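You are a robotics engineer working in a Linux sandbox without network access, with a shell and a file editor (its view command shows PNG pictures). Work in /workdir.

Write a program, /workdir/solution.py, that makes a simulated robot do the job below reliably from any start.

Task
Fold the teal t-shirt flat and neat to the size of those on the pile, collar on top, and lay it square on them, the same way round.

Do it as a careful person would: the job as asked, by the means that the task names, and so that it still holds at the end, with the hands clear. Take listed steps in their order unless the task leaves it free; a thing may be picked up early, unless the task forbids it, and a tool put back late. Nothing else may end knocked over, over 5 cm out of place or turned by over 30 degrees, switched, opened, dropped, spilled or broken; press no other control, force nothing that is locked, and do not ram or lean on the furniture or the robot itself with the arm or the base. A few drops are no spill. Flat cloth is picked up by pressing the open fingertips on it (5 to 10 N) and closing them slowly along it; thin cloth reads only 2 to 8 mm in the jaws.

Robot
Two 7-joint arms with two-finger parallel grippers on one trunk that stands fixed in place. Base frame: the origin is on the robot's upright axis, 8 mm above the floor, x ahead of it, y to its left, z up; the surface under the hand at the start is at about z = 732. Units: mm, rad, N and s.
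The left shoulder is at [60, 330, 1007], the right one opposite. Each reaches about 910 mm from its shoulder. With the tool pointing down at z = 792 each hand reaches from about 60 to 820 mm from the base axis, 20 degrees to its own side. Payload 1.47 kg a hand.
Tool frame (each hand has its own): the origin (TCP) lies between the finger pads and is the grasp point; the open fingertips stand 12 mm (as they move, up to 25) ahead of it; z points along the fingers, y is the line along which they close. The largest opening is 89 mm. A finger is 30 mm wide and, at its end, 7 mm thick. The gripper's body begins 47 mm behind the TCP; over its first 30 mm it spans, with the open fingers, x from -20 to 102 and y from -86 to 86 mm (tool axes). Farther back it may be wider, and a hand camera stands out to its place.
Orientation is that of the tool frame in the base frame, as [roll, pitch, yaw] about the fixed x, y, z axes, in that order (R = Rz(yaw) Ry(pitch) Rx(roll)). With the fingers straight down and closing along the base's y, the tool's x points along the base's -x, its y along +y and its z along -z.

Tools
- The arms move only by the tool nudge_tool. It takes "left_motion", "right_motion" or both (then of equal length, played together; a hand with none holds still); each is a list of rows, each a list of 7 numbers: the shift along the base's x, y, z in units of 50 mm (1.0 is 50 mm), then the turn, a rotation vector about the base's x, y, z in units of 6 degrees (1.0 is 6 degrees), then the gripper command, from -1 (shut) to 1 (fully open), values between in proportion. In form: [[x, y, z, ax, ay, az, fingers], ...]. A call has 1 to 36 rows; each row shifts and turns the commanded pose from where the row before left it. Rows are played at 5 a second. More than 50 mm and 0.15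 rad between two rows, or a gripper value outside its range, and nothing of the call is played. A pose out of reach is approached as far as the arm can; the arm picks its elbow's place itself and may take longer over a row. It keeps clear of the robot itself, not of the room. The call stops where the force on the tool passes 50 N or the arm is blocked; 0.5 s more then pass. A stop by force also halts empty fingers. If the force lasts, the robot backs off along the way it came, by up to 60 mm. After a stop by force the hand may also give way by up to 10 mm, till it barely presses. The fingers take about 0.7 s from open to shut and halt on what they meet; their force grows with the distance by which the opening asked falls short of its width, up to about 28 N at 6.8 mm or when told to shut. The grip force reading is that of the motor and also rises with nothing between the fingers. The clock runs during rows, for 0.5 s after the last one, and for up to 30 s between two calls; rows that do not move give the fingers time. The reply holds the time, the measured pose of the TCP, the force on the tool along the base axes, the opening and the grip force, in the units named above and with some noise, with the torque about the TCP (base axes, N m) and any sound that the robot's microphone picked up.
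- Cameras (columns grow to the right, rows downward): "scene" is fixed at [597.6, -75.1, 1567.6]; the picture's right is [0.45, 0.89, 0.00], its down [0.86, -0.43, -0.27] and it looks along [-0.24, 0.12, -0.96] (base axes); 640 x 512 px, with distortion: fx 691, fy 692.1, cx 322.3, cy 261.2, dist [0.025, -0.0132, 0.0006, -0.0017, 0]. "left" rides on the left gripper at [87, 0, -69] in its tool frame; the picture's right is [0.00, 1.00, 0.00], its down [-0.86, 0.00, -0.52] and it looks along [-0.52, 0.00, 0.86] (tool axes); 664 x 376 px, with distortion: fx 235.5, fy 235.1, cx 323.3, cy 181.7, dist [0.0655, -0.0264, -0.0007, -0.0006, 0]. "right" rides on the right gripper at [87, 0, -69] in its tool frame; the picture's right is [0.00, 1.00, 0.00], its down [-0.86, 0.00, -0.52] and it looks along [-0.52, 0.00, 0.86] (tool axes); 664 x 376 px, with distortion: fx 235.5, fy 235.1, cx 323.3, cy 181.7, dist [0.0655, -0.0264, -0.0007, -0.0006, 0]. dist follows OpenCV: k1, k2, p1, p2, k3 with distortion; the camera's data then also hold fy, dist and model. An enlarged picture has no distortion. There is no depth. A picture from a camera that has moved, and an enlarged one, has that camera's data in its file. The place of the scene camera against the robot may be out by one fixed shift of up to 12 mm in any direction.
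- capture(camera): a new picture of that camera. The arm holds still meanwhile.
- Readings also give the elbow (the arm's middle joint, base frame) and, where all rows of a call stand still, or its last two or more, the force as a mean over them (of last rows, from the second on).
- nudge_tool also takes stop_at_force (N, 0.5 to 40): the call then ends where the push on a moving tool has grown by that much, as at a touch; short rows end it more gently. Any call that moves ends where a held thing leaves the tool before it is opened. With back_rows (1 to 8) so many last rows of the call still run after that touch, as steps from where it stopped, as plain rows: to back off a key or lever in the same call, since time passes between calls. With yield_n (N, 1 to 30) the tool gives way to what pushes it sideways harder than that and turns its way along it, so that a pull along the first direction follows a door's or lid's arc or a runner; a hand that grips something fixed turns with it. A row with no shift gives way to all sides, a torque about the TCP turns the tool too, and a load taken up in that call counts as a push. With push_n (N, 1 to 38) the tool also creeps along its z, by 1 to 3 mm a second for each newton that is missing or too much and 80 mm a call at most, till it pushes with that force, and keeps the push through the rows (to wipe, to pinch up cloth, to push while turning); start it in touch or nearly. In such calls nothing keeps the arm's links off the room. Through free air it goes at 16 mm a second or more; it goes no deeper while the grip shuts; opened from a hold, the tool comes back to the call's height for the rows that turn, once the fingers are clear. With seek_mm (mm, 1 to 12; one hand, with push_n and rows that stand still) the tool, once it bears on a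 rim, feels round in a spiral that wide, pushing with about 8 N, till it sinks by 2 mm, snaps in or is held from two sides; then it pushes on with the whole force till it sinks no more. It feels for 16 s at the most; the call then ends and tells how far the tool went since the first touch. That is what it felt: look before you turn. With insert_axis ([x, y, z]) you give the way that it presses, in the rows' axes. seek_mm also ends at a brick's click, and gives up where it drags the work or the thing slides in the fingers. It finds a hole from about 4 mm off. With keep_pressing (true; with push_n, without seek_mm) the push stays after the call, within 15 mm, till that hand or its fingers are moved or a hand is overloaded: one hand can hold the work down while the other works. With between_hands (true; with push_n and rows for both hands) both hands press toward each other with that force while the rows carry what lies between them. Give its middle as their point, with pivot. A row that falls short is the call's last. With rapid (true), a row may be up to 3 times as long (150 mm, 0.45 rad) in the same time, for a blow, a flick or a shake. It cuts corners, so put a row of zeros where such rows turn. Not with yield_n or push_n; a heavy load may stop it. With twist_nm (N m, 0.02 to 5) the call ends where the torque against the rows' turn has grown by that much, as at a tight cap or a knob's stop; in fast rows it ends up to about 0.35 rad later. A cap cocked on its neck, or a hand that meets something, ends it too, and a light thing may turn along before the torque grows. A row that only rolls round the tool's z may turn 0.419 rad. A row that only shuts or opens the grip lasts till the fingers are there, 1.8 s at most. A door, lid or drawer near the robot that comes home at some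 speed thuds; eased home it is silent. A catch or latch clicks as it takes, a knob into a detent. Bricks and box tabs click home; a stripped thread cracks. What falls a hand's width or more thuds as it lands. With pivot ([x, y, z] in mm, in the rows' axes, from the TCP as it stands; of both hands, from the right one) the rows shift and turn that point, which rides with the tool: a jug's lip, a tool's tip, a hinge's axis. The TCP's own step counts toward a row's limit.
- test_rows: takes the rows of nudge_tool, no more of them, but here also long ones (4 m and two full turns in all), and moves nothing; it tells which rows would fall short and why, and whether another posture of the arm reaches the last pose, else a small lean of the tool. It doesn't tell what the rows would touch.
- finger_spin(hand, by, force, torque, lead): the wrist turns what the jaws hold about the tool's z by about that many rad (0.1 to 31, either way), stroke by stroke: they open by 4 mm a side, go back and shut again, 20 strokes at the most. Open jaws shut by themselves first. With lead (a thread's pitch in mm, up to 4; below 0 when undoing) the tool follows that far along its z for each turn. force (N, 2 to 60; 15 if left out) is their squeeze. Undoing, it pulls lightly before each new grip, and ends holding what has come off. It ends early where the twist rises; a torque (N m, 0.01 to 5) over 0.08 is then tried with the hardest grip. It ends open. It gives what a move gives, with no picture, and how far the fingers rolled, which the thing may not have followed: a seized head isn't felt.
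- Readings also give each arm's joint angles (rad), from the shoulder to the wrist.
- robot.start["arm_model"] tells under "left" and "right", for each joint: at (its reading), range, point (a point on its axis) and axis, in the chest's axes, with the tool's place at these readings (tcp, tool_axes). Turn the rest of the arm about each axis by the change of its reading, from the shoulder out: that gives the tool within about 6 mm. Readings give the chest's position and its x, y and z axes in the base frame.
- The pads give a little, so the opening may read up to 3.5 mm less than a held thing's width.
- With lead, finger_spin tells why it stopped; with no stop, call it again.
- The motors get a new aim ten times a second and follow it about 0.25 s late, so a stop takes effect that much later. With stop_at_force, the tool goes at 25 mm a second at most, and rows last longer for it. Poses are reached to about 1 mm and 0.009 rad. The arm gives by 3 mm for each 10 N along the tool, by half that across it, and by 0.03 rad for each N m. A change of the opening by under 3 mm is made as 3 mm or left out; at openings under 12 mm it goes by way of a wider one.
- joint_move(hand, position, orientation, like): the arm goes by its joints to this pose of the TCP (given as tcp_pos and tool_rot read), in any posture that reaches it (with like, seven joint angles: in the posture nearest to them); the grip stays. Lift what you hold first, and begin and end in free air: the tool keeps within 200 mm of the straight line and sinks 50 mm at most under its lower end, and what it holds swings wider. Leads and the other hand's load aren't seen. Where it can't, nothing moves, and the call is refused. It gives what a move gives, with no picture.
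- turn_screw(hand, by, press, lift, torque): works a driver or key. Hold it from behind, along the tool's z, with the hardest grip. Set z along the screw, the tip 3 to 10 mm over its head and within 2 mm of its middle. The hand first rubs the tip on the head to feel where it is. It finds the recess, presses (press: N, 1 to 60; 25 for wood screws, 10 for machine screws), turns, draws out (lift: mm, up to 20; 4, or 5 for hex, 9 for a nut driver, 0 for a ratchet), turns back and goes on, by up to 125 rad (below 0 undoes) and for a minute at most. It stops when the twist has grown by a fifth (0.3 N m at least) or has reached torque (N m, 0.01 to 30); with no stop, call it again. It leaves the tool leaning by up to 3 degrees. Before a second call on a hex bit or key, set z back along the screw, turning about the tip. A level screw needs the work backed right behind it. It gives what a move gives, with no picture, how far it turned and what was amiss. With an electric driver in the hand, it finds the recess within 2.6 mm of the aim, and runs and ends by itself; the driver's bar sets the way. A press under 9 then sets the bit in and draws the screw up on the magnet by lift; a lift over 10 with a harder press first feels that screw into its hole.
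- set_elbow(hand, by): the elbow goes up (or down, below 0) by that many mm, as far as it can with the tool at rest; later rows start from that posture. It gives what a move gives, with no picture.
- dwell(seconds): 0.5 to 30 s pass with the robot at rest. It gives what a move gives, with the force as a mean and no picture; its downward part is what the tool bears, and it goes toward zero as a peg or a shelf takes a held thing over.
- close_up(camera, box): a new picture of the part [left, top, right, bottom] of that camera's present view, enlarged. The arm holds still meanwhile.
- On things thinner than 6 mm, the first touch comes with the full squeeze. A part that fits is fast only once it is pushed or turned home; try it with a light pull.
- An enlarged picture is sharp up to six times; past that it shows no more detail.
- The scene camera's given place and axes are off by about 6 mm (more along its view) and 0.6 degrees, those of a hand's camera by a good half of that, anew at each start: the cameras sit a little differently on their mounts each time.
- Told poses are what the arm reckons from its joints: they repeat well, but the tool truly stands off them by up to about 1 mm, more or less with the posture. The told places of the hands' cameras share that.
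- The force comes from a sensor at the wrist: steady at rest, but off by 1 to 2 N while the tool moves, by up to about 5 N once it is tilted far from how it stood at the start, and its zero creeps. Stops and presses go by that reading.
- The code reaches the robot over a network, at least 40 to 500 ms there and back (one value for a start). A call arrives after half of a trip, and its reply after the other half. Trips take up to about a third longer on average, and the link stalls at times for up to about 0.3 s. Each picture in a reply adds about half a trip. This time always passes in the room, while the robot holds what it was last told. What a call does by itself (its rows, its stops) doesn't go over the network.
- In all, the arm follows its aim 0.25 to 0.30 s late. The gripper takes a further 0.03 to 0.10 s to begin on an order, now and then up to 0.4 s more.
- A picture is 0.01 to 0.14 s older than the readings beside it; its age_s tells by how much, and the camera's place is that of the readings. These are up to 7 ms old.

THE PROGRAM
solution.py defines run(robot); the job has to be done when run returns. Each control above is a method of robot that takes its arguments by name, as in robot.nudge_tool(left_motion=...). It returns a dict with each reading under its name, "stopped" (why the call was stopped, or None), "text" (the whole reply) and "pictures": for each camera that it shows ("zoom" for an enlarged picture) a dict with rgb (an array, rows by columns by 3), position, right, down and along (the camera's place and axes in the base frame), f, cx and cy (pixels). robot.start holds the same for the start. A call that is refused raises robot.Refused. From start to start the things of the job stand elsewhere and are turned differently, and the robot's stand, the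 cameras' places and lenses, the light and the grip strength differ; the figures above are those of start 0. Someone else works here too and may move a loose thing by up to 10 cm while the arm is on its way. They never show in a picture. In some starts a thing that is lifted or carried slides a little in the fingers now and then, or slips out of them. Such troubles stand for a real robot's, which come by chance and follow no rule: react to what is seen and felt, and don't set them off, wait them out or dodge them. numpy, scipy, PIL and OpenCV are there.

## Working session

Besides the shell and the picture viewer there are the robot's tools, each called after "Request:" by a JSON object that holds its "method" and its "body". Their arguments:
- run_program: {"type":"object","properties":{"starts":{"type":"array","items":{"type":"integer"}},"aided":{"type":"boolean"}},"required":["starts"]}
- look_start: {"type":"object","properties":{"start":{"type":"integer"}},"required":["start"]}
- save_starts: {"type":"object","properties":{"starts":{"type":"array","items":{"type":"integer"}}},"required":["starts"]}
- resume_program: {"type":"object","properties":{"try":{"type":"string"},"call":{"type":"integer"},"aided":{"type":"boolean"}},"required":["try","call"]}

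Start 0 reads:
time: 0.0
left_tcp_pos: [424.6, 183.7, 1016.6]
left_tool_rot: [-3.141, 0.0, 3.142]
left_contact_force: [0.0, 0.0, 0.0]
left_wrist_torque: [0.0, 0.0, 0.0]
left_gripper_width: 88.7
left_finger_force: 0.1
left_joint angles: [1.272, -0.414, -0.761, 2.182, -0.293, 1.281, -2.501]
left_elbow: [70.0, 419.8, 1291.1]
right_tcp_pos: [458.7, -187.0, 1058.1]
right_tool_rot: [3.14, 0.0, 3.14]
right_contact_force: [0.0, 0.0, 0.0]
right_wrist_torque: [0.0, 0.0, 0.0]
right_gripper_width: 88.7
right_finger_force: 0.1
right_joint angles: [1.672, -0.494, -1.066, 1.96, -0.429, 1.447, -2.424]
right_elbow: [116.9, -441.0, 1276.8]
chest position: [-0.1, 0.1, 1007.0]
chest axes: [[1.0, -0.0003, 0.0], [0.0003, 1.0, 0.0], [0.0, 0.0, 1.0]]
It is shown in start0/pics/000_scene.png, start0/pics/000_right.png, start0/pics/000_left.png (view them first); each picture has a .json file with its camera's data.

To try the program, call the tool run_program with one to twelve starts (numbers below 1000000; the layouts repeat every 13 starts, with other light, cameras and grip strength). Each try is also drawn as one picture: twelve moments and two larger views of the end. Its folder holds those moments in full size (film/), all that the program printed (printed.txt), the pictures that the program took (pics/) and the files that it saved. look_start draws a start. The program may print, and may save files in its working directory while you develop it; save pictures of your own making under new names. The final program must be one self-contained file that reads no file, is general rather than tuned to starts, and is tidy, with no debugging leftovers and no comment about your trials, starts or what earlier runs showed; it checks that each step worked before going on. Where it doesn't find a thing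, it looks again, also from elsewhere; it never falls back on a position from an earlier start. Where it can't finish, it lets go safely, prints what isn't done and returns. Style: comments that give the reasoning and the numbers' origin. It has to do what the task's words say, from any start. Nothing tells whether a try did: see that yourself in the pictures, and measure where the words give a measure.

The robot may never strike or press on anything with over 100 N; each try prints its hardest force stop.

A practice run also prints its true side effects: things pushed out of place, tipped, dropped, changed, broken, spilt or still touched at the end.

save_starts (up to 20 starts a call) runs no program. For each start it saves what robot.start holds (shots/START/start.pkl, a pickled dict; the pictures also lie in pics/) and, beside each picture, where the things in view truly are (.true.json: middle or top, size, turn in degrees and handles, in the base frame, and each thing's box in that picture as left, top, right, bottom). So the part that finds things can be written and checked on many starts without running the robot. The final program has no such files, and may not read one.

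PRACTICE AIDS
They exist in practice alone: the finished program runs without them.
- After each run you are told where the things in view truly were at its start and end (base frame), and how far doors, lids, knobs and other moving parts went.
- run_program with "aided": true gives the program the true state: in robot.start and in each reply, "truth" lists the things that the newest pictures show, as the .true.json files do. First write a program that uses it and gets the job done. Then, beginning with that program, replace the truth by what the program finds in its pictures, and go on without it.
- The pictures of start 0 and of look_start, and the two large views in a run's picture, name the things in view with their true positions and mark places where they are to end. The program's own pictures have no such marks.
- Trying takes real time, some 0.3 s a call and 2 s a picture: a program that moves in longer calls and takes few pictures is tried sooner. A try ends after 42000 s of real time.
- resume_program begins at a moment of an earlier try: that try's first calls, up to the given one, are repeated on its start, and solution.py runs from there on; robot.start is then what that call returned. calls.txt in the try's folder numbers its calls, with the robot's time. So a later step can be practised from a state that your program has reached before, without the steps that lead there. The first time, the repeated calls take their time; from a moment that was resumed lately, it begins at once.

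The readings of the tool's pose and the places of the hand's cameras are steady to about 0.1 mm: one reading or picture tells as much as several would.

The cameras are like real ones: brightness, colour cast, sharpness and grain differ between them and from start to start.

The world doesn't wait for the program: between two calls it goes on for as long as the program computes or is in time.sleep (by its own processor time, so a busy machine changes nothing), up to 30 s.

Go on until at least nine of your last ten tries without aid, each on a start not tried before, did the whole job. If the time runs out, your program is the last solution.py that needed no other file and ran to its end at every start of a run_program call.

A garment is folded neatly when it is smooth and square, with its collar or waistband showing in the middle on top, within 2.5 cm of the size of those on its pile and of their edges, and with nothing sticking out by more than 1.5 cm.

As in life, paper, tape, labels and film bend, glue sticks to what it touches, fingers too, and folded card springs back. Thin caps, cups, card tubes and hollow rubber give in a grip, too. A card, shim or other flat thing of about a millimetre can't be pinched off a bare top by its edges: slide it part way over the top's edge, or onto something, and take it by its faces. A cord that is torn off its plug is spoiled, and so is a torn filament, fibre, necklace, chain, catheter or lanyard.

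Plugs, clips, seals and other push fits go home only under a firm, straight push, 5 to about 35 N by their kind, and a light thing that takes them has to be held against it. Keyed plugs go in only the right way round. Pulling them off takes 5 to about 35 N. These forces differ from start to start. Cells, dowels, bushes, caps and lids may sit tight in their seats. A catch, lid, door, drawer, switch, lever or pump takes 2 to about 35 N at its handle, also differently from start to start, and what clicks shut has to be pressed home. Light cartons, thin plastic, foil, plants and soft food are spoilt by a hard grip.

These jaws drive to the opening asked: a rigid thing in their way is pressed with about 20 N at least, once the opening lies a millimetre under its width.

```bash
cd /workdir; ls -laR . | head -50; cat start0/pics/*.json; nproc; free -g; python3 -c "import cv2, scipy, numpy; print(cv2.__version__, scipy.__version__, numpy.__version__)"
```

```text
.:
total 16
drwxr-xr-x  4 agent agent 4096 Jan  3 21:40 .
drwxr-xr-x 22 root  root  4096 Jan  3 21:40 ..
drwxr-xr-x  2 agent agent 4096 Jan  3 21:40 pics
drwxr-xr-x  3 agent agent 4096 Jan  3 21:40 start0

./pics:
total 8
drwxr-xr-x 2 agent agent 4096 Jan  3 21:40 .
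drwxr-xr-x 4 agent agent 4096 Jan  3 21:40 ..

./start0:
total 12
drwxr-xr-x 3 agent agent 4096 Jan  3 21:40 .
drwxr-xr-x 4 agent agent 4096 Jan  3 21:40 ..
drwxr-xr-x 2 agent agent 4096 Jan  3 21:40 pics

./start0/pics:
total 1112
drwxr-xr-x 2 agent agent   4096 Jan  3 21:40 .
drwxr-xr-x 3 agent agent   4096 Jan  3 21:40 ..
-rw-r--r-- 1 agent agent    275 Jan  1  1970 000_left.json
-rw-r--r-- 1 agent agent 346874 Jan  1  1970 000_left.png
-rw-r--r-- 1 agent agent    268 Jan  1  1970 000_right.json
-rw-r--r-- 1 agent agent 343594 Jan  1  1970 000_right.png
-rw-r--r-- 1 agent agent    271 Jan  1  1970 000_scene.json
-rw-r--r-- 1 agent agent 425164 Jan  1  1970 000_scene.png
{"position": [337.1, 183.1, 1086.3], "right": [-0.0002, 1.0, -0.0005], "down": [0.8558, 0.0005, 0.5174], "along": [0.5174, -0.0003, -0.8558], "f": 235.5, "cx": 323.3, "cy": 181.7, "fy": 235.1, "dist": [0.0655, -0.0264, -0.0007, -0.0006, 0], "model": "radial", "age_s": 0.108}{"position": [373.4, -186.9, 1127.6], "right": [0.0011, 1.0, 0.0006], "down": [0.856, -0.0014, 0.517], "along": [0.517, -0.0, -0.856], "f": 235.5, "cx": 323.3, "cy": 181.7, "fy": 235.1, "dist": [0.0655, -0.0264, -0.0007, -0.0006, 0], "model": "radial", "age_s": 0.104}{"position": [597.6, -75.1, 1567.6], "right": [0.4464, 0.8948, 0.0], "down": [0.8627, -0.4304, -0.2655], "along": [-0.2375, 0.1185, -0.9641], "f": 691.0, "cx": 322.3, "cy": 261.2, "fy": 692.1, "dist": [0.025, -0.0132, 0.0006, -0.0017, 0], "model": "radial", "age_s": 0.1}2
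               total        used        free      shared  buff/cache   available
Mem:               3           0           3           0           0           3
Swap:              0           0           0
4.12.0 1.16.1 2.3.5
```

View /workdir/start0/pics/000_scene.png

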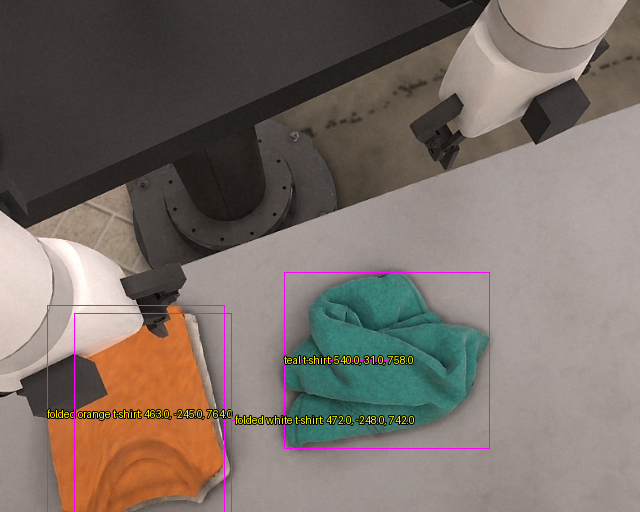

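View /workdir/start0/pics/000_right.png

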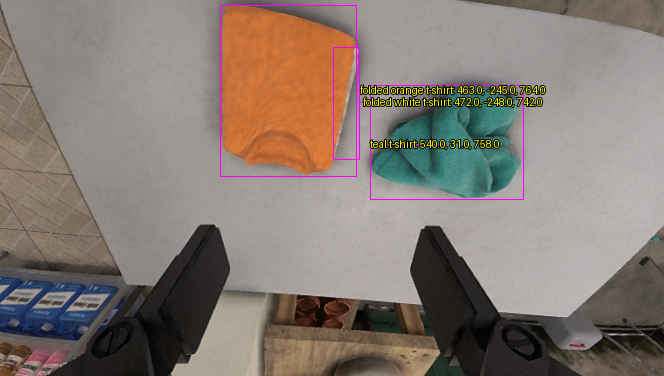

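View /workdir/start0/pics/000_left.png

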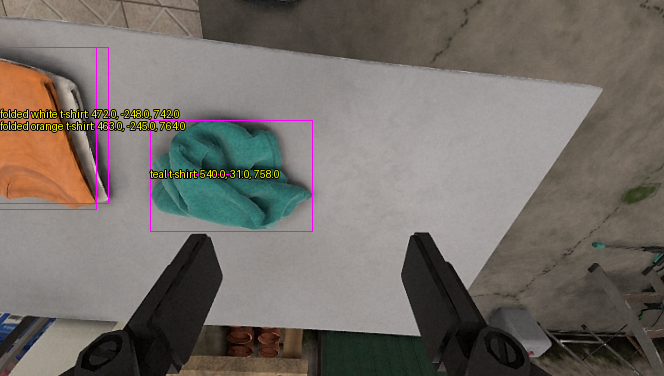

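Request:
{"method": "save_starts", "body": {"starts": [0,1,2,3,4,5,6,7,8,9,10,11,12,13,14,15,16,17,18,19]}}

```text
shots/0: start.pkl, pics/000_scene.true.json, pics/000_right.true.json, pics/000_left.true.json
shots/1: start.pkl, pics/000_scene.true.json, pics/000_right.true.json, pics/000_left.true.json
shots/2: start.pkl, pics/000_scene.true.json, pics/000_right.true.json, pics/000_left.true.json
shots/3: start.pkl, pics/000_scene.true.json, pics/000_right.true.json, pics/000_left.true.json
shots/4: start.pkl, pics/000_scene.true.json, pics/000_right.true.json, pics/000_left.true.json
shots/5: start.pkl, pics/000_scene.true.json, pics/000_right.true.json, pics/000_left.true.json
shots/6: start.pkl, pics/000_scene.true.json, pics/000_right.true.json, pics/000_left.true.json
shots/7: start.pkl, pics/000_scene.true.json, pics/000_right.true.json, pics/000_left.true.json
shots/8: start.pkl, pics/000_scene.true.json, pics/000_right.true.json, pics/000_left.true.json
shots/9: start.pkl, pics/000_scene.true.json, pics/000_right.true.json, pics/000_left.true.json
shots/10: start.pkl, pics/000_scene.true.json, pics/000_right.true.json, pics/000_left.true.json
shots/11: start.pkl, pics/000_scene.true.json, pics/000_right.true.json, pics/000_left.true.json
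shots/12: start.pkl, pics/000_scene.true.json, pics/000_right.true.json, pics/000_left.true.json
shots/13: start.pkl, pics/000_scene.true.json, pics/000_right.true.json, pics/000_left.true.json
shots/14: start.pkl, pics/000_scene.true.json, pics/000_right.true.json, pics/000_left.true.json
shots/15: start.pkl, pics/000_scene.true.json, pics/000_right.true.json, pics/000_left.true.json
shots/16: start.pkl, pics/000_scene.true.json, pics/000_right.true.json, pics/000_left.true.json
shots/17: start.pkl, pics/000_scene.true.json, pics/000_right.true.json, pics/000_left.true.json
shots/18: start.pkl, pics/000_scene.true.json, pics/000_right.true.json, pics/000_left.true.json
shots/19: start.pkl, pics/000_scene.true.json, pics/000_right.true.json, pics/000_left.true.json
```

```bash
cd /workdir; ls shots/0 shots/0/pics; cat shots/0/pics/000_scene.true.json; echo; python3 -c "
import pickle
d=pickle.load(open('shots/0/start.pkl','rb'))
for k,v in d.items():
    if k=='pictures':
        for c,p in v.items(): print(c,{a:(b if a!='rgb' else b.shape) for a,b in p.items()})
    else: print(k,':',v)
"; pip list 2>/dev/null; which gcc g++ cc clang
```

```text
shots/0:
pics
start.pkl

shots/0/pics:
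000_left.json
000_left.png
000_left.true.json
000_right.json
000_right.png
000_right.true.json
000_scene.json
000_scene.png
000_scene.true.json
{"time_s": 0.0, "things": [{"name": "teal t-shirt", "centre": [540.0, 31.0, 758.0], "corners": [[447.0, -7.0, 764.0], [581.0, -98.0, 740.0], [624.0, 109.0, 740.0], [461.0, 117.0, 738.0]], "top_z": 805.0, "own_corners": [[553.0, 16.0, 734.0], [552.0, 83.0, 734.0], [550.0, 125.0, 738.0], [562.0, -66.0, 733.0]], "lies_open": 0.24, "neck": [597.0, 131.0, 734.0], "box": [284, 272, 489, 448]}, {"name": "folded orange t-shirt", "centre": [463.0, -245.0, 764.0], "size": [189.0, 229.0, 21.0], "yaw": -102.0, "tilt": 0, "foot_top_z": [753.0, 774.0], "box": [47, 305, 224, 524]}, {"name": "folded white t-shirt", "centre": [472.0, -248.0, 742.0], "size": [189.0, 229.0, 21.0], "yaw": -104.0, "tilt": 0, "foot_top_z": [730.0, 755.0], "box": [74, 313, 231, 525]}]}
stopped : None
text : time: 0.0
left_tcp_pos: [424.6, 183.7, 1016.6]
left_tool_rot: [-3.141, 0.0, 3.142]
left_contact_force: [0.0, 0.0, 0.0]
left_wrist_torque: [0.0, 0.0, 0.0]
left_gripper_width: 88.7
left_finger_force: 0.1
left_joint angles: [1.272, -0.414, -0.761, 2.182, -0.293, 1.281, -2.501]
left_elbow: [70.0, 419.8, 1291.1]
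right_tcp_pos: [458.7, -187.0, 1058.1]
right_tool_rot: [3.14, 0.0, 3.14]
right_contact_force: [0.0, 0.0, 0.0]
right_wrist_torque: [0.0, 0.0, 0.0]
right_gripper_width: 88.7
right_finger_force: 0.1
right_joint angles: [1.672, -0.494, -1.066, 1.96, -0.429, 1.447, -2.424]
right_elbow: [116.9, -441.0, 1276.8]
chest position: [-0.1, 0.1, 1007.0]
chest axes: [[1.0, -0.0003, 0.0], [0.0003, 1.0, 0.0], [0.0, 0.0, 1.0]]
time : 0.0
left_tcp_pos : [424.6, 183.7, 1016.6]
left_tool_rot : [-3.141, 0.0, 3.142]
left_contact_force : [0.0, 0.0, 0.0]
left_wrist_torque : [0.0, 0.0, 0.0]
left_gripper_width : 88.7
left_finger_force : 0.1
left_joint angles : [1.272, -0.414, -0.761, 2.182, -0.293, 1.281, -2.501]
left_elbow : [70.0, 419.8, 1291.1]
right_tcp_pos : [458.7, -187.0, 1058.1]
right_tool_rot : [3.14, 0.0, 3.14]
right_contact_force : [0.0, 0.0, 0.0]
right_wrist_torque : [0.0, 0.0, 0.0]
right_gripper_width : 88.7
right_finger_force : 0.1
right_joint angles : [1.672, -0.494, -1.066, 1.96, -0.429, 1.447, -2.424]
right_elbow : [116.9, -441.0, 1276.8]
chest position : [-0.1, 0.1, 1007.0]
chest axes : [[1.0, -0.0003, 0.0], [0.0003, 1.0, 0.0], [0.0, 0.0, 1.0]]
scene {'position': array([ 597.6,  -75.1, 1567.6]), 'right': array([0.4464, 0.8948, 0.    ]), 'down': array([ 0.8627, -0.4304, -0.2655]), 'along': array([-0.2375,  0.1185, -0.9641]), 'f': 691.0, 'cx': 322.3, 'cy': 261.2, 'fy': 692.1, 'dist': array([ 0.025 , -0.0132,  0.0006, -0.0017,  0.    ]), 'model': 'radial', 'age_s': 0.1, 'rgb': (512, 640, 3)}
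right {'position': array([ 373.4, -186.9, 1127.6]), 'right': array([1.1e-03, 1.0e+00, 6.0e-04]), 'down': array([ 0.856 , -0.0014,  0.517 ]), 'along': array([ 0.517, -0.   , -0.856]), 'f': 235.5, 'cx': 323.3, 'cy': 181.7, 'fy': 235.1, 'dist': array([ 0.0655, -0.0264, -0.0007, -0.0006,  0.    ]), 'model': 'radial', 'age_s': 0.104, 'rgb': (376, 664, 3)}
left {'position': array([ 337.1,  183.1, 1086.3]), 'right': array([-2.e-04,  1.e+00, -5.e-04]), 'down': array([8.558e-01, 5.000e-04, 5.174e-01]), 'along': array([ 5.174e-01, -3.000e-04, -8.558e-01]), 'f': 235.5, 'cx': 323.3, 'cy': 181.7, 'fy': 235.1, 'dist': array([ 0.0655, -0.0264, -0.0007, -0.0006,  0.    ]), 'model': 'radial', 'age_s': 0.108, 'rgb': (376, 664, 3)}
arm_model : {'left': {'at': [1.27147, -0.41434, -0.76166, 2.18184, -0.29374, 1.2802, -2.50106], 'range': [[-3.05433, 3.05433], [-2.02458, 2.05949], [-3.05433, 3.05433], [-0.05236, 3.15905], [-3.05433, 3.05433], [-1.65806, 3.10669], [-3.05433, 3.05433]], 'point': [[60.0, 330.0, 0.0], [60.0, 330.0, 0.0], [25.2, 442.7, 268.2], [70.1, 420.2, 283.5], [363.7, 229.4, 256.4], [363.7, 229.4, 256.4], [424.6, 183.9, 159.4]], 'axis': [[0.0, 0.0, -1.0], [0.9556, 0.2948, 0.0], [0.1187, -0.3847, -0.9154], [0.5053, 0.817, -0.2778], [-0.7681, 0.5726, 0.2865], [0.5975, 0.8018, -0.0004], [0.0003, 0.0003, 1.0]], 'slides': [False, False, False, False, False, False, False], 'tcp': [424.5, 183.9, 9.6], 'tool_axes': [[-1.0, 0.0, 0.0003], [0.0, 1.0, -0.0003], [-0.0003, -0.0003, -1.0]]}, 'right': {'at': [1.6715, -0.49358, -1.06727, 1.96018, -0.43022, 1.44758, -2.42444], 'range': [[-3.05433, 3.05433], [-2.02458, 2.05949], [-3.05433, 3.05433], [-0.05236, 3.15905], [-3.05433, 3.05433], [-1.65806, 3.10669], [-3.05433, 3.05433]], 'point': [[60.0, -330.0, 0.0], [60.0, -330.0, 0.0], [74.0, -468.1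, 258.0], [117.5, -441.3, 270.0], [401.7, -236.9, 297.8], [401.7, -236.9, 297.8], [458.9, -186.9, 200.8]], 'axis': [[0.0, 0.0, 1.0], [-0.9949, -0.1005, 0.0], [0.0476, -0.4714, 0.8806], [-0.5576, 0.7189, 0.415], [0.7486, 0.6515, -0.1228], [-0.6564, 0.7544, 0.0012], [-0.0008, 0.0009, -1.0]], 'slides': [False, False, False, False, False, False, False], 'tcp': [458.8, -186.8, 51.0], 'tool_axes': [[-1.0, 0.0012, 0.0008], [0.0012, 1.0, 0.0009], [-0.0008, 0.0009, -1.0]]}}which: no gcc in (/usr/local/sbin:/usr/local/bin:/usr/sbin:/usr/bin:/sbin:/bin)
which: no g++ in (/usr/local/sbin:/usr/local/bin:/usr/sbin:/usr/bin:/sbin:/bin)
which: no cc in (/usr/local/sbin:/usr/local/bin:/usr/sbin:/usr/bin:/sbin:/bin)
which: no clang in (/usr/local/sbin:/usr/local/bin:/usr/sbin:/usr/bin:/sbin:/bin)
```

```bash
cd /workdir; mkdir -p dev view; cat > dev/mont.py <<'E'
import cv2, numpy as np, sys
def mont(ims, cols, out, scale=1.0, labels=None):
    ims=[cv2.imread(i) if isinstance(i,str) else i for i in ims]
    ims=[cv2.resize(i,None,fx=scale,fy=scale,interpolation=cv2.INTER_AREA) for i in ims]
    h=max(i.shape[0] for i in ims); w=max(i.shape[1] for i in ims)
    rows=(len(ims)+cols-1)//cols
    M=np.zeros((rows*h,cols*w,3),np.uint8)
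    for k,i in enumerate(ims):
        if i.ndim==2: i=cv2.cvtColor(i,cv2.COLOR_GRAY2BGR)
        r,c=divmod(k,cols); M[r*h:r*h+i.shape[0],c*w:c*w+i.shape[1]]=i
        if labels: cv2.putText(M,str(labels[k]),(c*w+5,r*h+18),0,0.6,(0,255,255),2)
    cv2.imwrite(out,M)
E
python3 -c "
import sys; sys.path.insert(0,'dev')
from mont import *
mont([f'shots/{i}/pics/000_scene.png' for i in range(20)],5,'view/scenes.png',0.6,list(range(20)))
mont([f'shots/{i}/pics/000_{c}.png' for i in range(13) for c in ('right','left')],4,'view/hands.png',0.7,[i for i in range(13) for c in 'ab'])
import json,pickle
for i in range(20):
    s={}
    for c in ('scene','left','right'):
        t=json.load(open(f'shots/{i}/pics/000_{c}.true.json'))
        for o in (t if isinstance(t,list) else t['things']): s[o['name']]={k:v for k,v in o.items() if k not in('name','box')}
    d=pickle.load(open(f'shots/{i}/start.pkl','rb'))
    print(i,d['pictures']['scene']['position'],d['pictures']['scene']['along'],d['chest position'])
    for k,v in s.items(): print('   ',k,v)
"
```

```text
0 [ 597.6  -75.1 1567.6] [-0.2375  0.1185 -0.9641] [-0.1, 0.1, 1007.0]
    teal t-shirt {'centre': [540.0, 31.0, 758.0], 'corners': [[447.0, -7.0, 764.0], [581.0, -98.0, 740.0], [624.0, 109.0, 740.0], [461.0, 117.0, 738.0]], 'top_z': 805.0, 'own_corners': [[553.0, 16.0, 734.0], [552.0, 83.0, 734.0], [550.0, 125.0, 738.0], [562.0, -66.0, 733.0]], 'lies_open': 0.24, 'neck': [597.0, 131.0, 734.0]}
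    folded orange t-shirt {'centre': [463.0, -245.0, 764.0], 'size': [189.0, 229.0, 21.0], 'yaw': -102.0, 'tilt': 0, 'foot_top_z': [753.0, 774.0]}
    folded white t-shirt {'centre': [472.0, -248.0, 742.0], 'size': [189.0, 229.0, 21.0], 'yaw': -104.0, 'tilt': 0, 'foot_top_z': [730.0, 755.0]}
1 [ 631.7  -84.3 1569.1] [-0.2716  0.1311 -0.9534] [-0.0, 0.0, 1007.1]
    teal t-shirt {'centre': [583.0, -67.0, 766.0], 'corners': [[466.0, -74.0, 746.0], [553.0, -163.0, 772.0], [708.0, -116.0, 748.0], [575.0, 47.0, 748.0]], 'top_z': 814.0, 'own_corners': [[602.0, -67.0, 742.0], [549.0, -26.0, 742.0], [516.0, 0.0, 746.0], [671.0, -112.0, 741.0]], 'lies_open': 0.24, 'neck': [541.0, 40.0, 742.0]}
    folded orange t-shirt {'centre': [546.0, -301.0, 772.0], 'size': [189.0, 229.0, 21.0], 'yaw': -60.0, 'tilt': 0, 'foot_top_z': [761.0, 782.0]}
    folded white t-shirt {'centre': [552.0, -295.0, 751.0], 'size': [189.0, 229.0, 21.0], 'yaw': -62.0, 'tilt': 0, 'foot_top_z': [738.0, 763.0]}
2 [  27.1 -525.2 1718.2] [ 0.414   0.0861 -0.9062] [-0.1, -0.0, 1007.0]
    teal t-shirt {'centre': [324.0, -821.0, 757.0], 'corners': [[316.0, -704.0, 737.0], [228.0, -792.0, 762.0], [277.0, -947.0, 739.0], [439.0, -811.0, 739.0]], 'top_z': 804.0, 'own_corners': [[325.0, -840.0, 732.0], [365.0, -787.0, 733.0], [391.0, -753.0, 737.0], [281.0, -909.0, 732.0]], 'lies_open': 0.24, 'neck': [431.0, -777.0, 733.0]}
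3 [  89.1   15.6 1591.1] [ 0.3826 -0.0692 -0.9213] [0.0, 0.0, 1006.8]
    teal t-shirt {'centre': [378.0, -57.0, 769.0], 'corners': [[266.0, -25.0, 749.0], [317.0, -137.0, 774.0], [479.0, -145.0, 751.0], [409.0, 53.0, 751.0]], 'top_z': 817.0, 'own_corners': [[396.0, -63.0, 745.0], [360.0, -7.0, 745.0], [337.0, 29.0, 749.0], [446.0, -128.0, 744.0]], 'lies_open': 0.24, 'neck': [374.0, 58.0, 745.0]}
    folded orange t-shirt {'centre': [446.0, -394.0, 775.0], 'size': [189.0, 229.0, 21.0], 'yaw': -98.0, 'tilt': 0, 'foot_top_z': [764.0, 785.0]}
    folded white t-shirt {'centre': [456.0, -397.0, 753.0], 'size': [189.0, 229.0, 21.0], 'yaw': -101.0, 'tilt': 0, 'foot_top_z': [741.0, 766.0]}
4 [ 695.6   34.8 1548. ] [-0.3496 -0.0079 -0.9369] [0.1, -0.1, 1007.0]
    teal t-shirt {'centre': [581.0, 59.0, 761.0], 'corners': [[464.0, 57.0, 741.0], [546.0, -35.0, 767.0], [704.0, 4.0, 743.0], [578.0, 174.0, 743.0]], 'top_z': 809.0, 'own_corners': [[600.0, 58.0, 737.0], [549.0, 102.0, 737.0], [517.0, 129.0, 741.0], [667.0, 10.0, 737.0]], 'lies_open': 0.24, 'neck': [544.0, 168.0, 737.0]}
    folded orange t-shirt {'centre': [639.0, -298.0, 767.0], 'size': [189.0, 229.0, 21.0], 'yaw': -101.0, 'tilt': 0, 'foot_top_z': [756.0, 777.0]}
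5 [ 662.9  -46.8 1559.2] [-0.337   0.0423 -0.9405] [-0.0, 0.0, 1006.9]
    teal t-shirt {'centre': [573.0, -106.0, 757.0], 'corners': [[495.0, -169.0, 762.0], [650.0, -216.0, 739.0], [630.0, -6.0, 739.0], [472.0, -47.0, 737.0]], 'top_z': 804.0, 'own_corners': [[589.0, -116.0, 732.0], [568.0, -53.0, 732.0], [554.0, -13.0, 736.0], [622.0, -192.0, 732.0]], 'lies_open': 0.24, 'neck': [597.0, 6.0, 733.0]}
    folded orange t-shirt {'centre': [534.0, -350.0, 762.0], 'size': [189.0, 229.0, 21.0], 'yaw': -83.0, 'tilt': 0, 'foot_top_z': [752.0, 773.0]}
    folded white t-shirt {'centre': [545.0, -343.0, 741.0], 'size': [189.0, 229.0, 21.0], 'yaw': -85.0, 'tilt': 0, 'foot_top_z': [729.0, 753.0]}
6 [ 243.9  127.5 1576.5] [ 0.2153 -0.1704 -0.9615] [0.2, -0.1, 1007.1]
    teal t-shirt {'centre': [510.0, -10.0, 762.0], 'corners': [[394.0, 11.0, 741.0], [458.0, -96.0, 767.0], [620.0, -88.0, 743.0], [529.0, 103.0, 744.0]], 'top_z': 809.0, 'own_corners': [[528.0, -14.0, 737.0], [487.0, 38.0, 737.0], [460.0, 71.0, 741.0], [585.0, -74.0, 737.0]], 'lies_open': 0.24, 'neck': [494.0, 104.0, 737.0]}
    folded orange t-shirt {'centre': [471.0, -217.0, 767.0], 'size': [189.0, 229.0, 21.0], 'yaw': -106.0, 'tilt': 0, 'foot_top_z': [757.0, 778.0]}
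    folded white t-shirt {'centre': [480.0, -214.0, 746.0], 'size': [189.0, 229.0, 21.0], 'yaw': -108.0, 'tilt': 0, 'foot_top_z': [734.0, 758.0]}
7 [ 354.5 -107.7 1607.4] [ 0.1732  0.0709 -0.9823] [0.0, 0.2, 1007.0]
    teal t-shirt {'centre': [517.0, -64.0, 771.0], 'corners': [[414.0, -10.0, 751.0], [442.0, -131.0, 777.0], [599.0, -172.0, 753.0], [570.0, 37.0, 753.0]], 'top_z': 819.0, 'own_corners': [[534.0, -74.0, 747.0], [510.0, -11.0, 747.0], [495.0, 28.0, 751.0], [570.0, -148.0, 746.0]], 'lies_open': 0.24, 'neck': [537.0, 49.0, 747.0]}
    folded orange t-shirt {'centre': [613.0, -346.0, 777.0], 'size': [189.0, 229.0, 21.0], 'yaw': -68.0, 'tilt': 0, 'foot_top_z': [766.0, 787.0]}
    folded white t-shirt {'centre': [621.0, -339.0, 756.0], 'size': [189.0, 229.0, 21.0], 'yaw': -70.0, 'tilt': 0, 'foot_top_z': [743.0, 768.0]}
8 [ 785.4  -86.8 1591.3] [-0.4168  0.0621 -0.9069] [-0.1, 0.1, 1007.2]
    teal t-shirt {'centre': [640.0, 20.0, 759.0], 'corners': [[559.0, -39.0, 765.0], [711.0, -94.0, 741.0], [702.0, 116.0, 741.0], [542.0, 84.0, 739.0]], 'top_z': 807.0, 'own_corners': [[655.0, 9.0, 735.0], [638.0, 73.0, 735.0], [626.0, 114.0, 739.0], [684.0, -69.0, 735.0]], 'lies_open': 0.24, 'neck': [670.0, 131.0, 735.0]}
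    folded orange t-shirt {'centre': [712.0, -269.0, 765.0], 'size': [189.0, 229.0, 21.0], 'yaw': -72.0, 'tilt': 0, 'foot_top_z': [754.0, 775.0]}
    folded white t-shirt {'centre': [721.0, -257.0, 744.0], 'size': [189.0, 229.0, 21.0], 'yaw': -75.0, 'tilt': 0, 'foot_top_z': [731.0, 756.0]}
9 [ 660.2   85.4 1578.5] [-0.3502  0.0011 -0.9367] [0.0, 0.0, 1006.9]
    teal t-shirt {'centre': [586.0, 18.0, 761.0], 'corners': [[469.0, 23.0, 740.0], [546.0, -75.0, 766.0], [705.0, -45.0, 742.0], [590.0, 132.0, 743.0]], 'top_z': 808.0, 'own_corners': [[605.0, 16.0, 736.0], [557.0, 63.0, 736.0], [527.0, 92.0, 740.0], [669.0, -36.0, 736.0]], 'lies_open': 0.24, 'neck': [556.0, 129.0, 736.0]}
    folded orange t-shirt {'centre': [541.0, -379.0, 766.0], 'size': [189.0, 229.0, 21.0], 'yaw': -70.0, 'tilt': 0, 'foot_top_z': [756.0, 776.0]}
    folded white t-shirt {'centre': [549.0, -371.0, 745.0], 'size': [189.0, 229.0, 21.0], 'yaw': -73.0, 'tilt': 0, 'foot_top_z': [732.0, 757.0]}
10 [ 743.5  -44.2 1554. ] [-0.3819 -0.0962 -0.9192] [-0.1, 0.0, 1007.2]
    teal t-shirt {'centre': [645.0, -219.0, 758.0], 'corners': [[545.0, -158.0, 738.0], [566.0, -281.0, 764.0], [720.0, -332.0, 740.0], [704.0, -121.0, 740.0]], 'top_z': 806.0, 'own_corners': [[661.0, -230.0, 734.0], [642.0, -166.0, 734.0], [629.0, -126.0, 738.0], [692.0, -306.0, 734.0]], 'lies_open': 0.24, 'neck': [672.0, -108.0, 734.0]}
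    folded orange t-shirt {'centre': [629.0, -524.0, 764.0], 'size': [189.0, 229.0, 21.0], 'yaw': -97.0, 'tilt': 0, 'foot_top_z': [753.0, 774.0]}
    folded white t-shirt {'centre': [639.0, -523.0, 743.0], 'size': [189.0, 229.0, 21.0], 'yaw': -100.0, 'tilt': 0, 'foot_top_z': [730.0, 755.0]}
11 [ 197.6  -42.1 1548. ] [ 0.3654  0.2227 -0.9038] [-0.0, -0.1, 1007.1]
    teal t-shirt {'centre': [516.0, 141.0, 769.0], 'corners': [[399.0, 145.0, 749.0], [477.0, 48.0, 775.0], [636.0, 80.0, 751.0], [518.0, 256.0, 751.0]], 'top_z': 816.0, 'own_corners': [[535.0, 140.0, 745.0], [486.0, 186.0, 745.0], [455.0, 214.0, 749.0], [599.0, 89.0, 744.0]], 'lies_open': 0.24, 'neck': [484.0, 252.0, 745.0]}
    folded orange t-shirt {'centre': [533.0, -142.0, 775.0], 'size': [189.0, 229.0, 21.0], 'yaw': -79.0, 'tilt': 0, 'foot_top_z': [764.0, 785.0]}
    folded white t-shirt {'centre': [544.0, -131.0, 753.0], 'size': [189.0, 229.0, 21.0], 'yaw': -81.0, 'tilt': 0, 'foot_top_z': [741.0, 766.0]}
12 [ 705.9  104.3 1560. ] [-0.3867 -0.0792 -0.9188] [-0.0, 0.1, 1007.0]
    teal t-shirt {'centre': [543.0, 49.0, 770.0], 'corners': [[447.0, 13.0, 767.0], [590.0, -77.0, 752.0], [622.0, 131.0, 752.0], [459.0, 130.0, 750.0]], 'top_z': 817.0, 'own_corners': [[555.0, 35.0, 745.0], [551.0, 101.0, 746.0], [547.0, 143.0, 750.0], [569.0, -47.0, 745.0]], 'lies_open': 0.24, 'neck': [594.0, 152.0, 746.0]}
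    folded orange t-shirt {'centre': [557.0, -343.0, 775.0], 'size': [189.0, 229.0, 21.0], 'yaw': -83.0, 'tilt': 0, 'foot_top_z': [765.0, 786.0]}
    folded white t-shirt {'centre': [568.0, -331.0, 754.0], 'size': [189.0, 229.0, 21.0], 'yaw': -85.0, 'tilt': 0, 'foot_top_z': [742.0, 767.0]}
13 [ 217.8   19.4 1614.9] [ 0.2268 -0.4626 -0.8571] [0.1, -0.0, 1007.1]
    teal t-shirt {'centre': [408.0, -256.0, 776.0], 'corners': [[314.0, -294.0, 781.0], [449.0, -385.0, 757.0], [491.0, -178.0, 758.0], [328.0, -170.0, 755.0]], 'top_z': 823.0, 'own_corners': [[420.0, -271.0, 751.0], [419.0, -204.0, 751.0], [418.0, -162.0, 755.0], [429.0, -353.0, 751.0]], 'lies_open': 0.24, 'neck': [464.0, -156.0, 751.0]}
    folded orange t-shirt {'centre': [330.0, -532.0, 781.0], 'size': [189.0, 229.0, 21.0], 'yaw': -102.0, 'tilt': 0, 'foot_top_z': [771.0, 791.0]}
    folded white t-shirt {'centre': [339.0, -535.0, 760.0], 'size': [189.0, 229.0, 21.0], 'yaw': -104.0, 'tilt': 0, 'foot_top_z': [747.0, 772.0]}
14 [ 636.7 -157.6 1564.1] [-0.2928  0.2667 -0.9182] [0.0, 0.0, 1007.0]
    teal t-shirt {'centre': [583.0, -67.0, 771.0], 'corners': [[466.0, -74.0, 751.0], [553.0, -163.0, 777.0], [708.0, -116.0, 753.0], [575.0, 47.0, 753.0]], 'top_z': 819.0, 'own_corners': [[602.0, -67.0, 747.0], [549.0, -26.0, 747.0], [516.0, 0.0, 751.0], [671.0, -112.0, 746.0]], 'lies_open': 0.24, 'neck': [541.0, 40.0, 747.0]}
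    folded orange t-shirt {'centre': [546.0, -301.0, 777.0], 'size': [189.0, 229.0, 21.0], 'yaw': -60.0, 'tilt': 0, 'foot_top_z': [766.0, 787.0]}
    folded white t-shirt {'centre': [552.0, -295.0, 756.0], 'size': [189.0, 229.0, 21.0], 'yaw': -62.0, 'tilt': 0, 'foot_top_z': [743.0, 768.0]}
15 [ 261.  -583.2 1776. ] [ 0.0413 -0.1001 -0.9941] [0.1, -0.0, 1007.0]
    teal t-shirt {'centre': [324.0, -821.0, 762.0], 'corners': [[316.0, -704.0, 742.0], [228.0, -792.0, 768.0], [277.0, -947.0, 744.0], [439.0, -811.0, 744.0]], 'top_z': 810.0, 'own_corners': [[325.0, -840.0, 738.0], [365.0, -787.0, 738.0], [391.0, -753.0, 742.0], [281.0, -909.0, 737.0]], 'lies_open': 0.24, 'neck': [431.0, -777.0, 738.0]}
16 [  88.9    3.3 1552.6] [ 0.3852 -0.1329 -0.9132] [0.0, 0.2, 1007.1]
    teal t-shirt {'centre': [378.0, -57.0, 772.0], 'corners': [[266.0, -25.0, 751.0], [317.0, -137.0, 777.0], [479.0, -145.0, 753.0], [409.0, 53.0, 754.0]], 'top_z': 819.0, 'own_corners': [[396.0, -63.0, 747.0], [360.0, -7.0, 747.0], [337.0, 29.0, 751.0], [446.0, -128.0, 747.0]], 'lies_open': 0.24, 'neck': [374.0, 58.0, 747.0]}
    folded orange t-shirt {'centre': [446.0, -394.0, 777.0], 'size': [189.0, 229.0, 21.0], 'yaw': -98.0, 'tilt': 0, 'foot_top_z': [767.0, 787.0]}
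    folded white t-shirt {'centre': [456.0, -397.0, 756.0], 'size': [189.0, 229.0, 21.0], 'yaw': -101.0, 'tilt': 0, 'foot_top_z': [743.0, 768.0]}
17 [ 564.4   86.7 1586.6] [-0.1349 -0.1285 -0.9825] [-0.0, 0.0, 1007.0]
    teal t-shirt {'centre': [581.0, 59.0, 772.0], 'corners': [[464.0, 57.0, 752.0], [546.0, -35.0, 777.0], [704.0, 4.0, 754.0], [578.0, 174.0, 754.0]], 'top_z': 819.0, 'own_corners': [[600.0, 58.0, 747.0], [549.0, 102.0, 748.0], [517.0, 129.0, 752.0], [667.0, 10.0, 747.0]], 'lies_open': 0.24, 'neck': [544.0, 168.0, 748.0]}
    folded orange t-shirt {'centre': [639.0, -298.0, 777.0], 'size': [189.0, 229.0, 21.0], 'yaw': -101.0, 'tilt': 0, 'foot_top_z': [767.0, 788.0]}
    folded white t-shirt {'centre': [648.0, -296.0, 756.0], 'size': [189.0, 229.0, 21.0], 'yaw': -104.0, 'tilt': 0, 'foot_top_z': [744.0, 769.0]}
18 [ 683.3  -71.6 1579.3] [-0.3624  0.044  -0.931 ] [0.0, -0.1, 1006.9]
    teal t-shirt {'centre': [573.0, -106.0, 771.0], 'corners': [[495.0, -169.0, 777.0], [650.0, -216.0, 753.0], [630.0, -6.0, 753.0], [472.0, -47.0, 751.0]], 'top_z': 819.0, 'own_corners': [[589.0, -116.0, 747.0], [568.0, -53.0, 747.0], [554.0, -13.0, 751.0], [622.0, -192.0, 747.0]], 'lies_open': 0.24, 'neck': [597.0, 6.0, 747.0]}
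    folded orange t-shirt {'centre': [534.0, -350.0, 777.0], 'size': [189.0, 229.0, 21.0], 'yaw': -83.0, 'tilt': 0, 'foot_top_z': [766.0, 787.0]}
    folded white t-shirt {'centre': [545.0, -343.0, 756.0], 'size': [189.0, 229.0, 21.0], 'yaw': -85.0, 'tilt': 0, 'foot_top_z': [743.0, 768.0]}
19 [ 309.5   47.1 1603.5] [ 0.0965 -0.0162 -0.9952] [0.0, 0.1, 1007.1]
    teal t-shirt {'centre': [510.0, -10.0, 760.0], 'corners': [[394.0, 11.0, 739.0], [458.0, -96.0, 765.0], [620.0, -88.0, 741.0], [529.0, 103.0, 742.0]], 'top_z': 807.0, 'own_corners': [[528.0, -14.0, 735.0], [487.0, 38.0, 735.0], [460.0, 71.0, 739.0], [585.0, -74.0, 735.0]], 'lies_open': 0.24, 'neck': [494.0, 104.0, 735.0]}
    folded orange t-shirt {'centre': [471.0, -217.0, 765.0], 'size': [189.0, 229.0, 21.0], 'yaw': -106.0, 'tilt': 0, 'foot_top_z': [755.0, 775.0]}
    folded white t-shirt {'centre': [480.0, -214.0, 744.0], 'size': [189.0, 229.0, 21.0], 'yaw': -108.0, 'tilt': 0, 'foot_top_z': [731.0, 756.0]}
```

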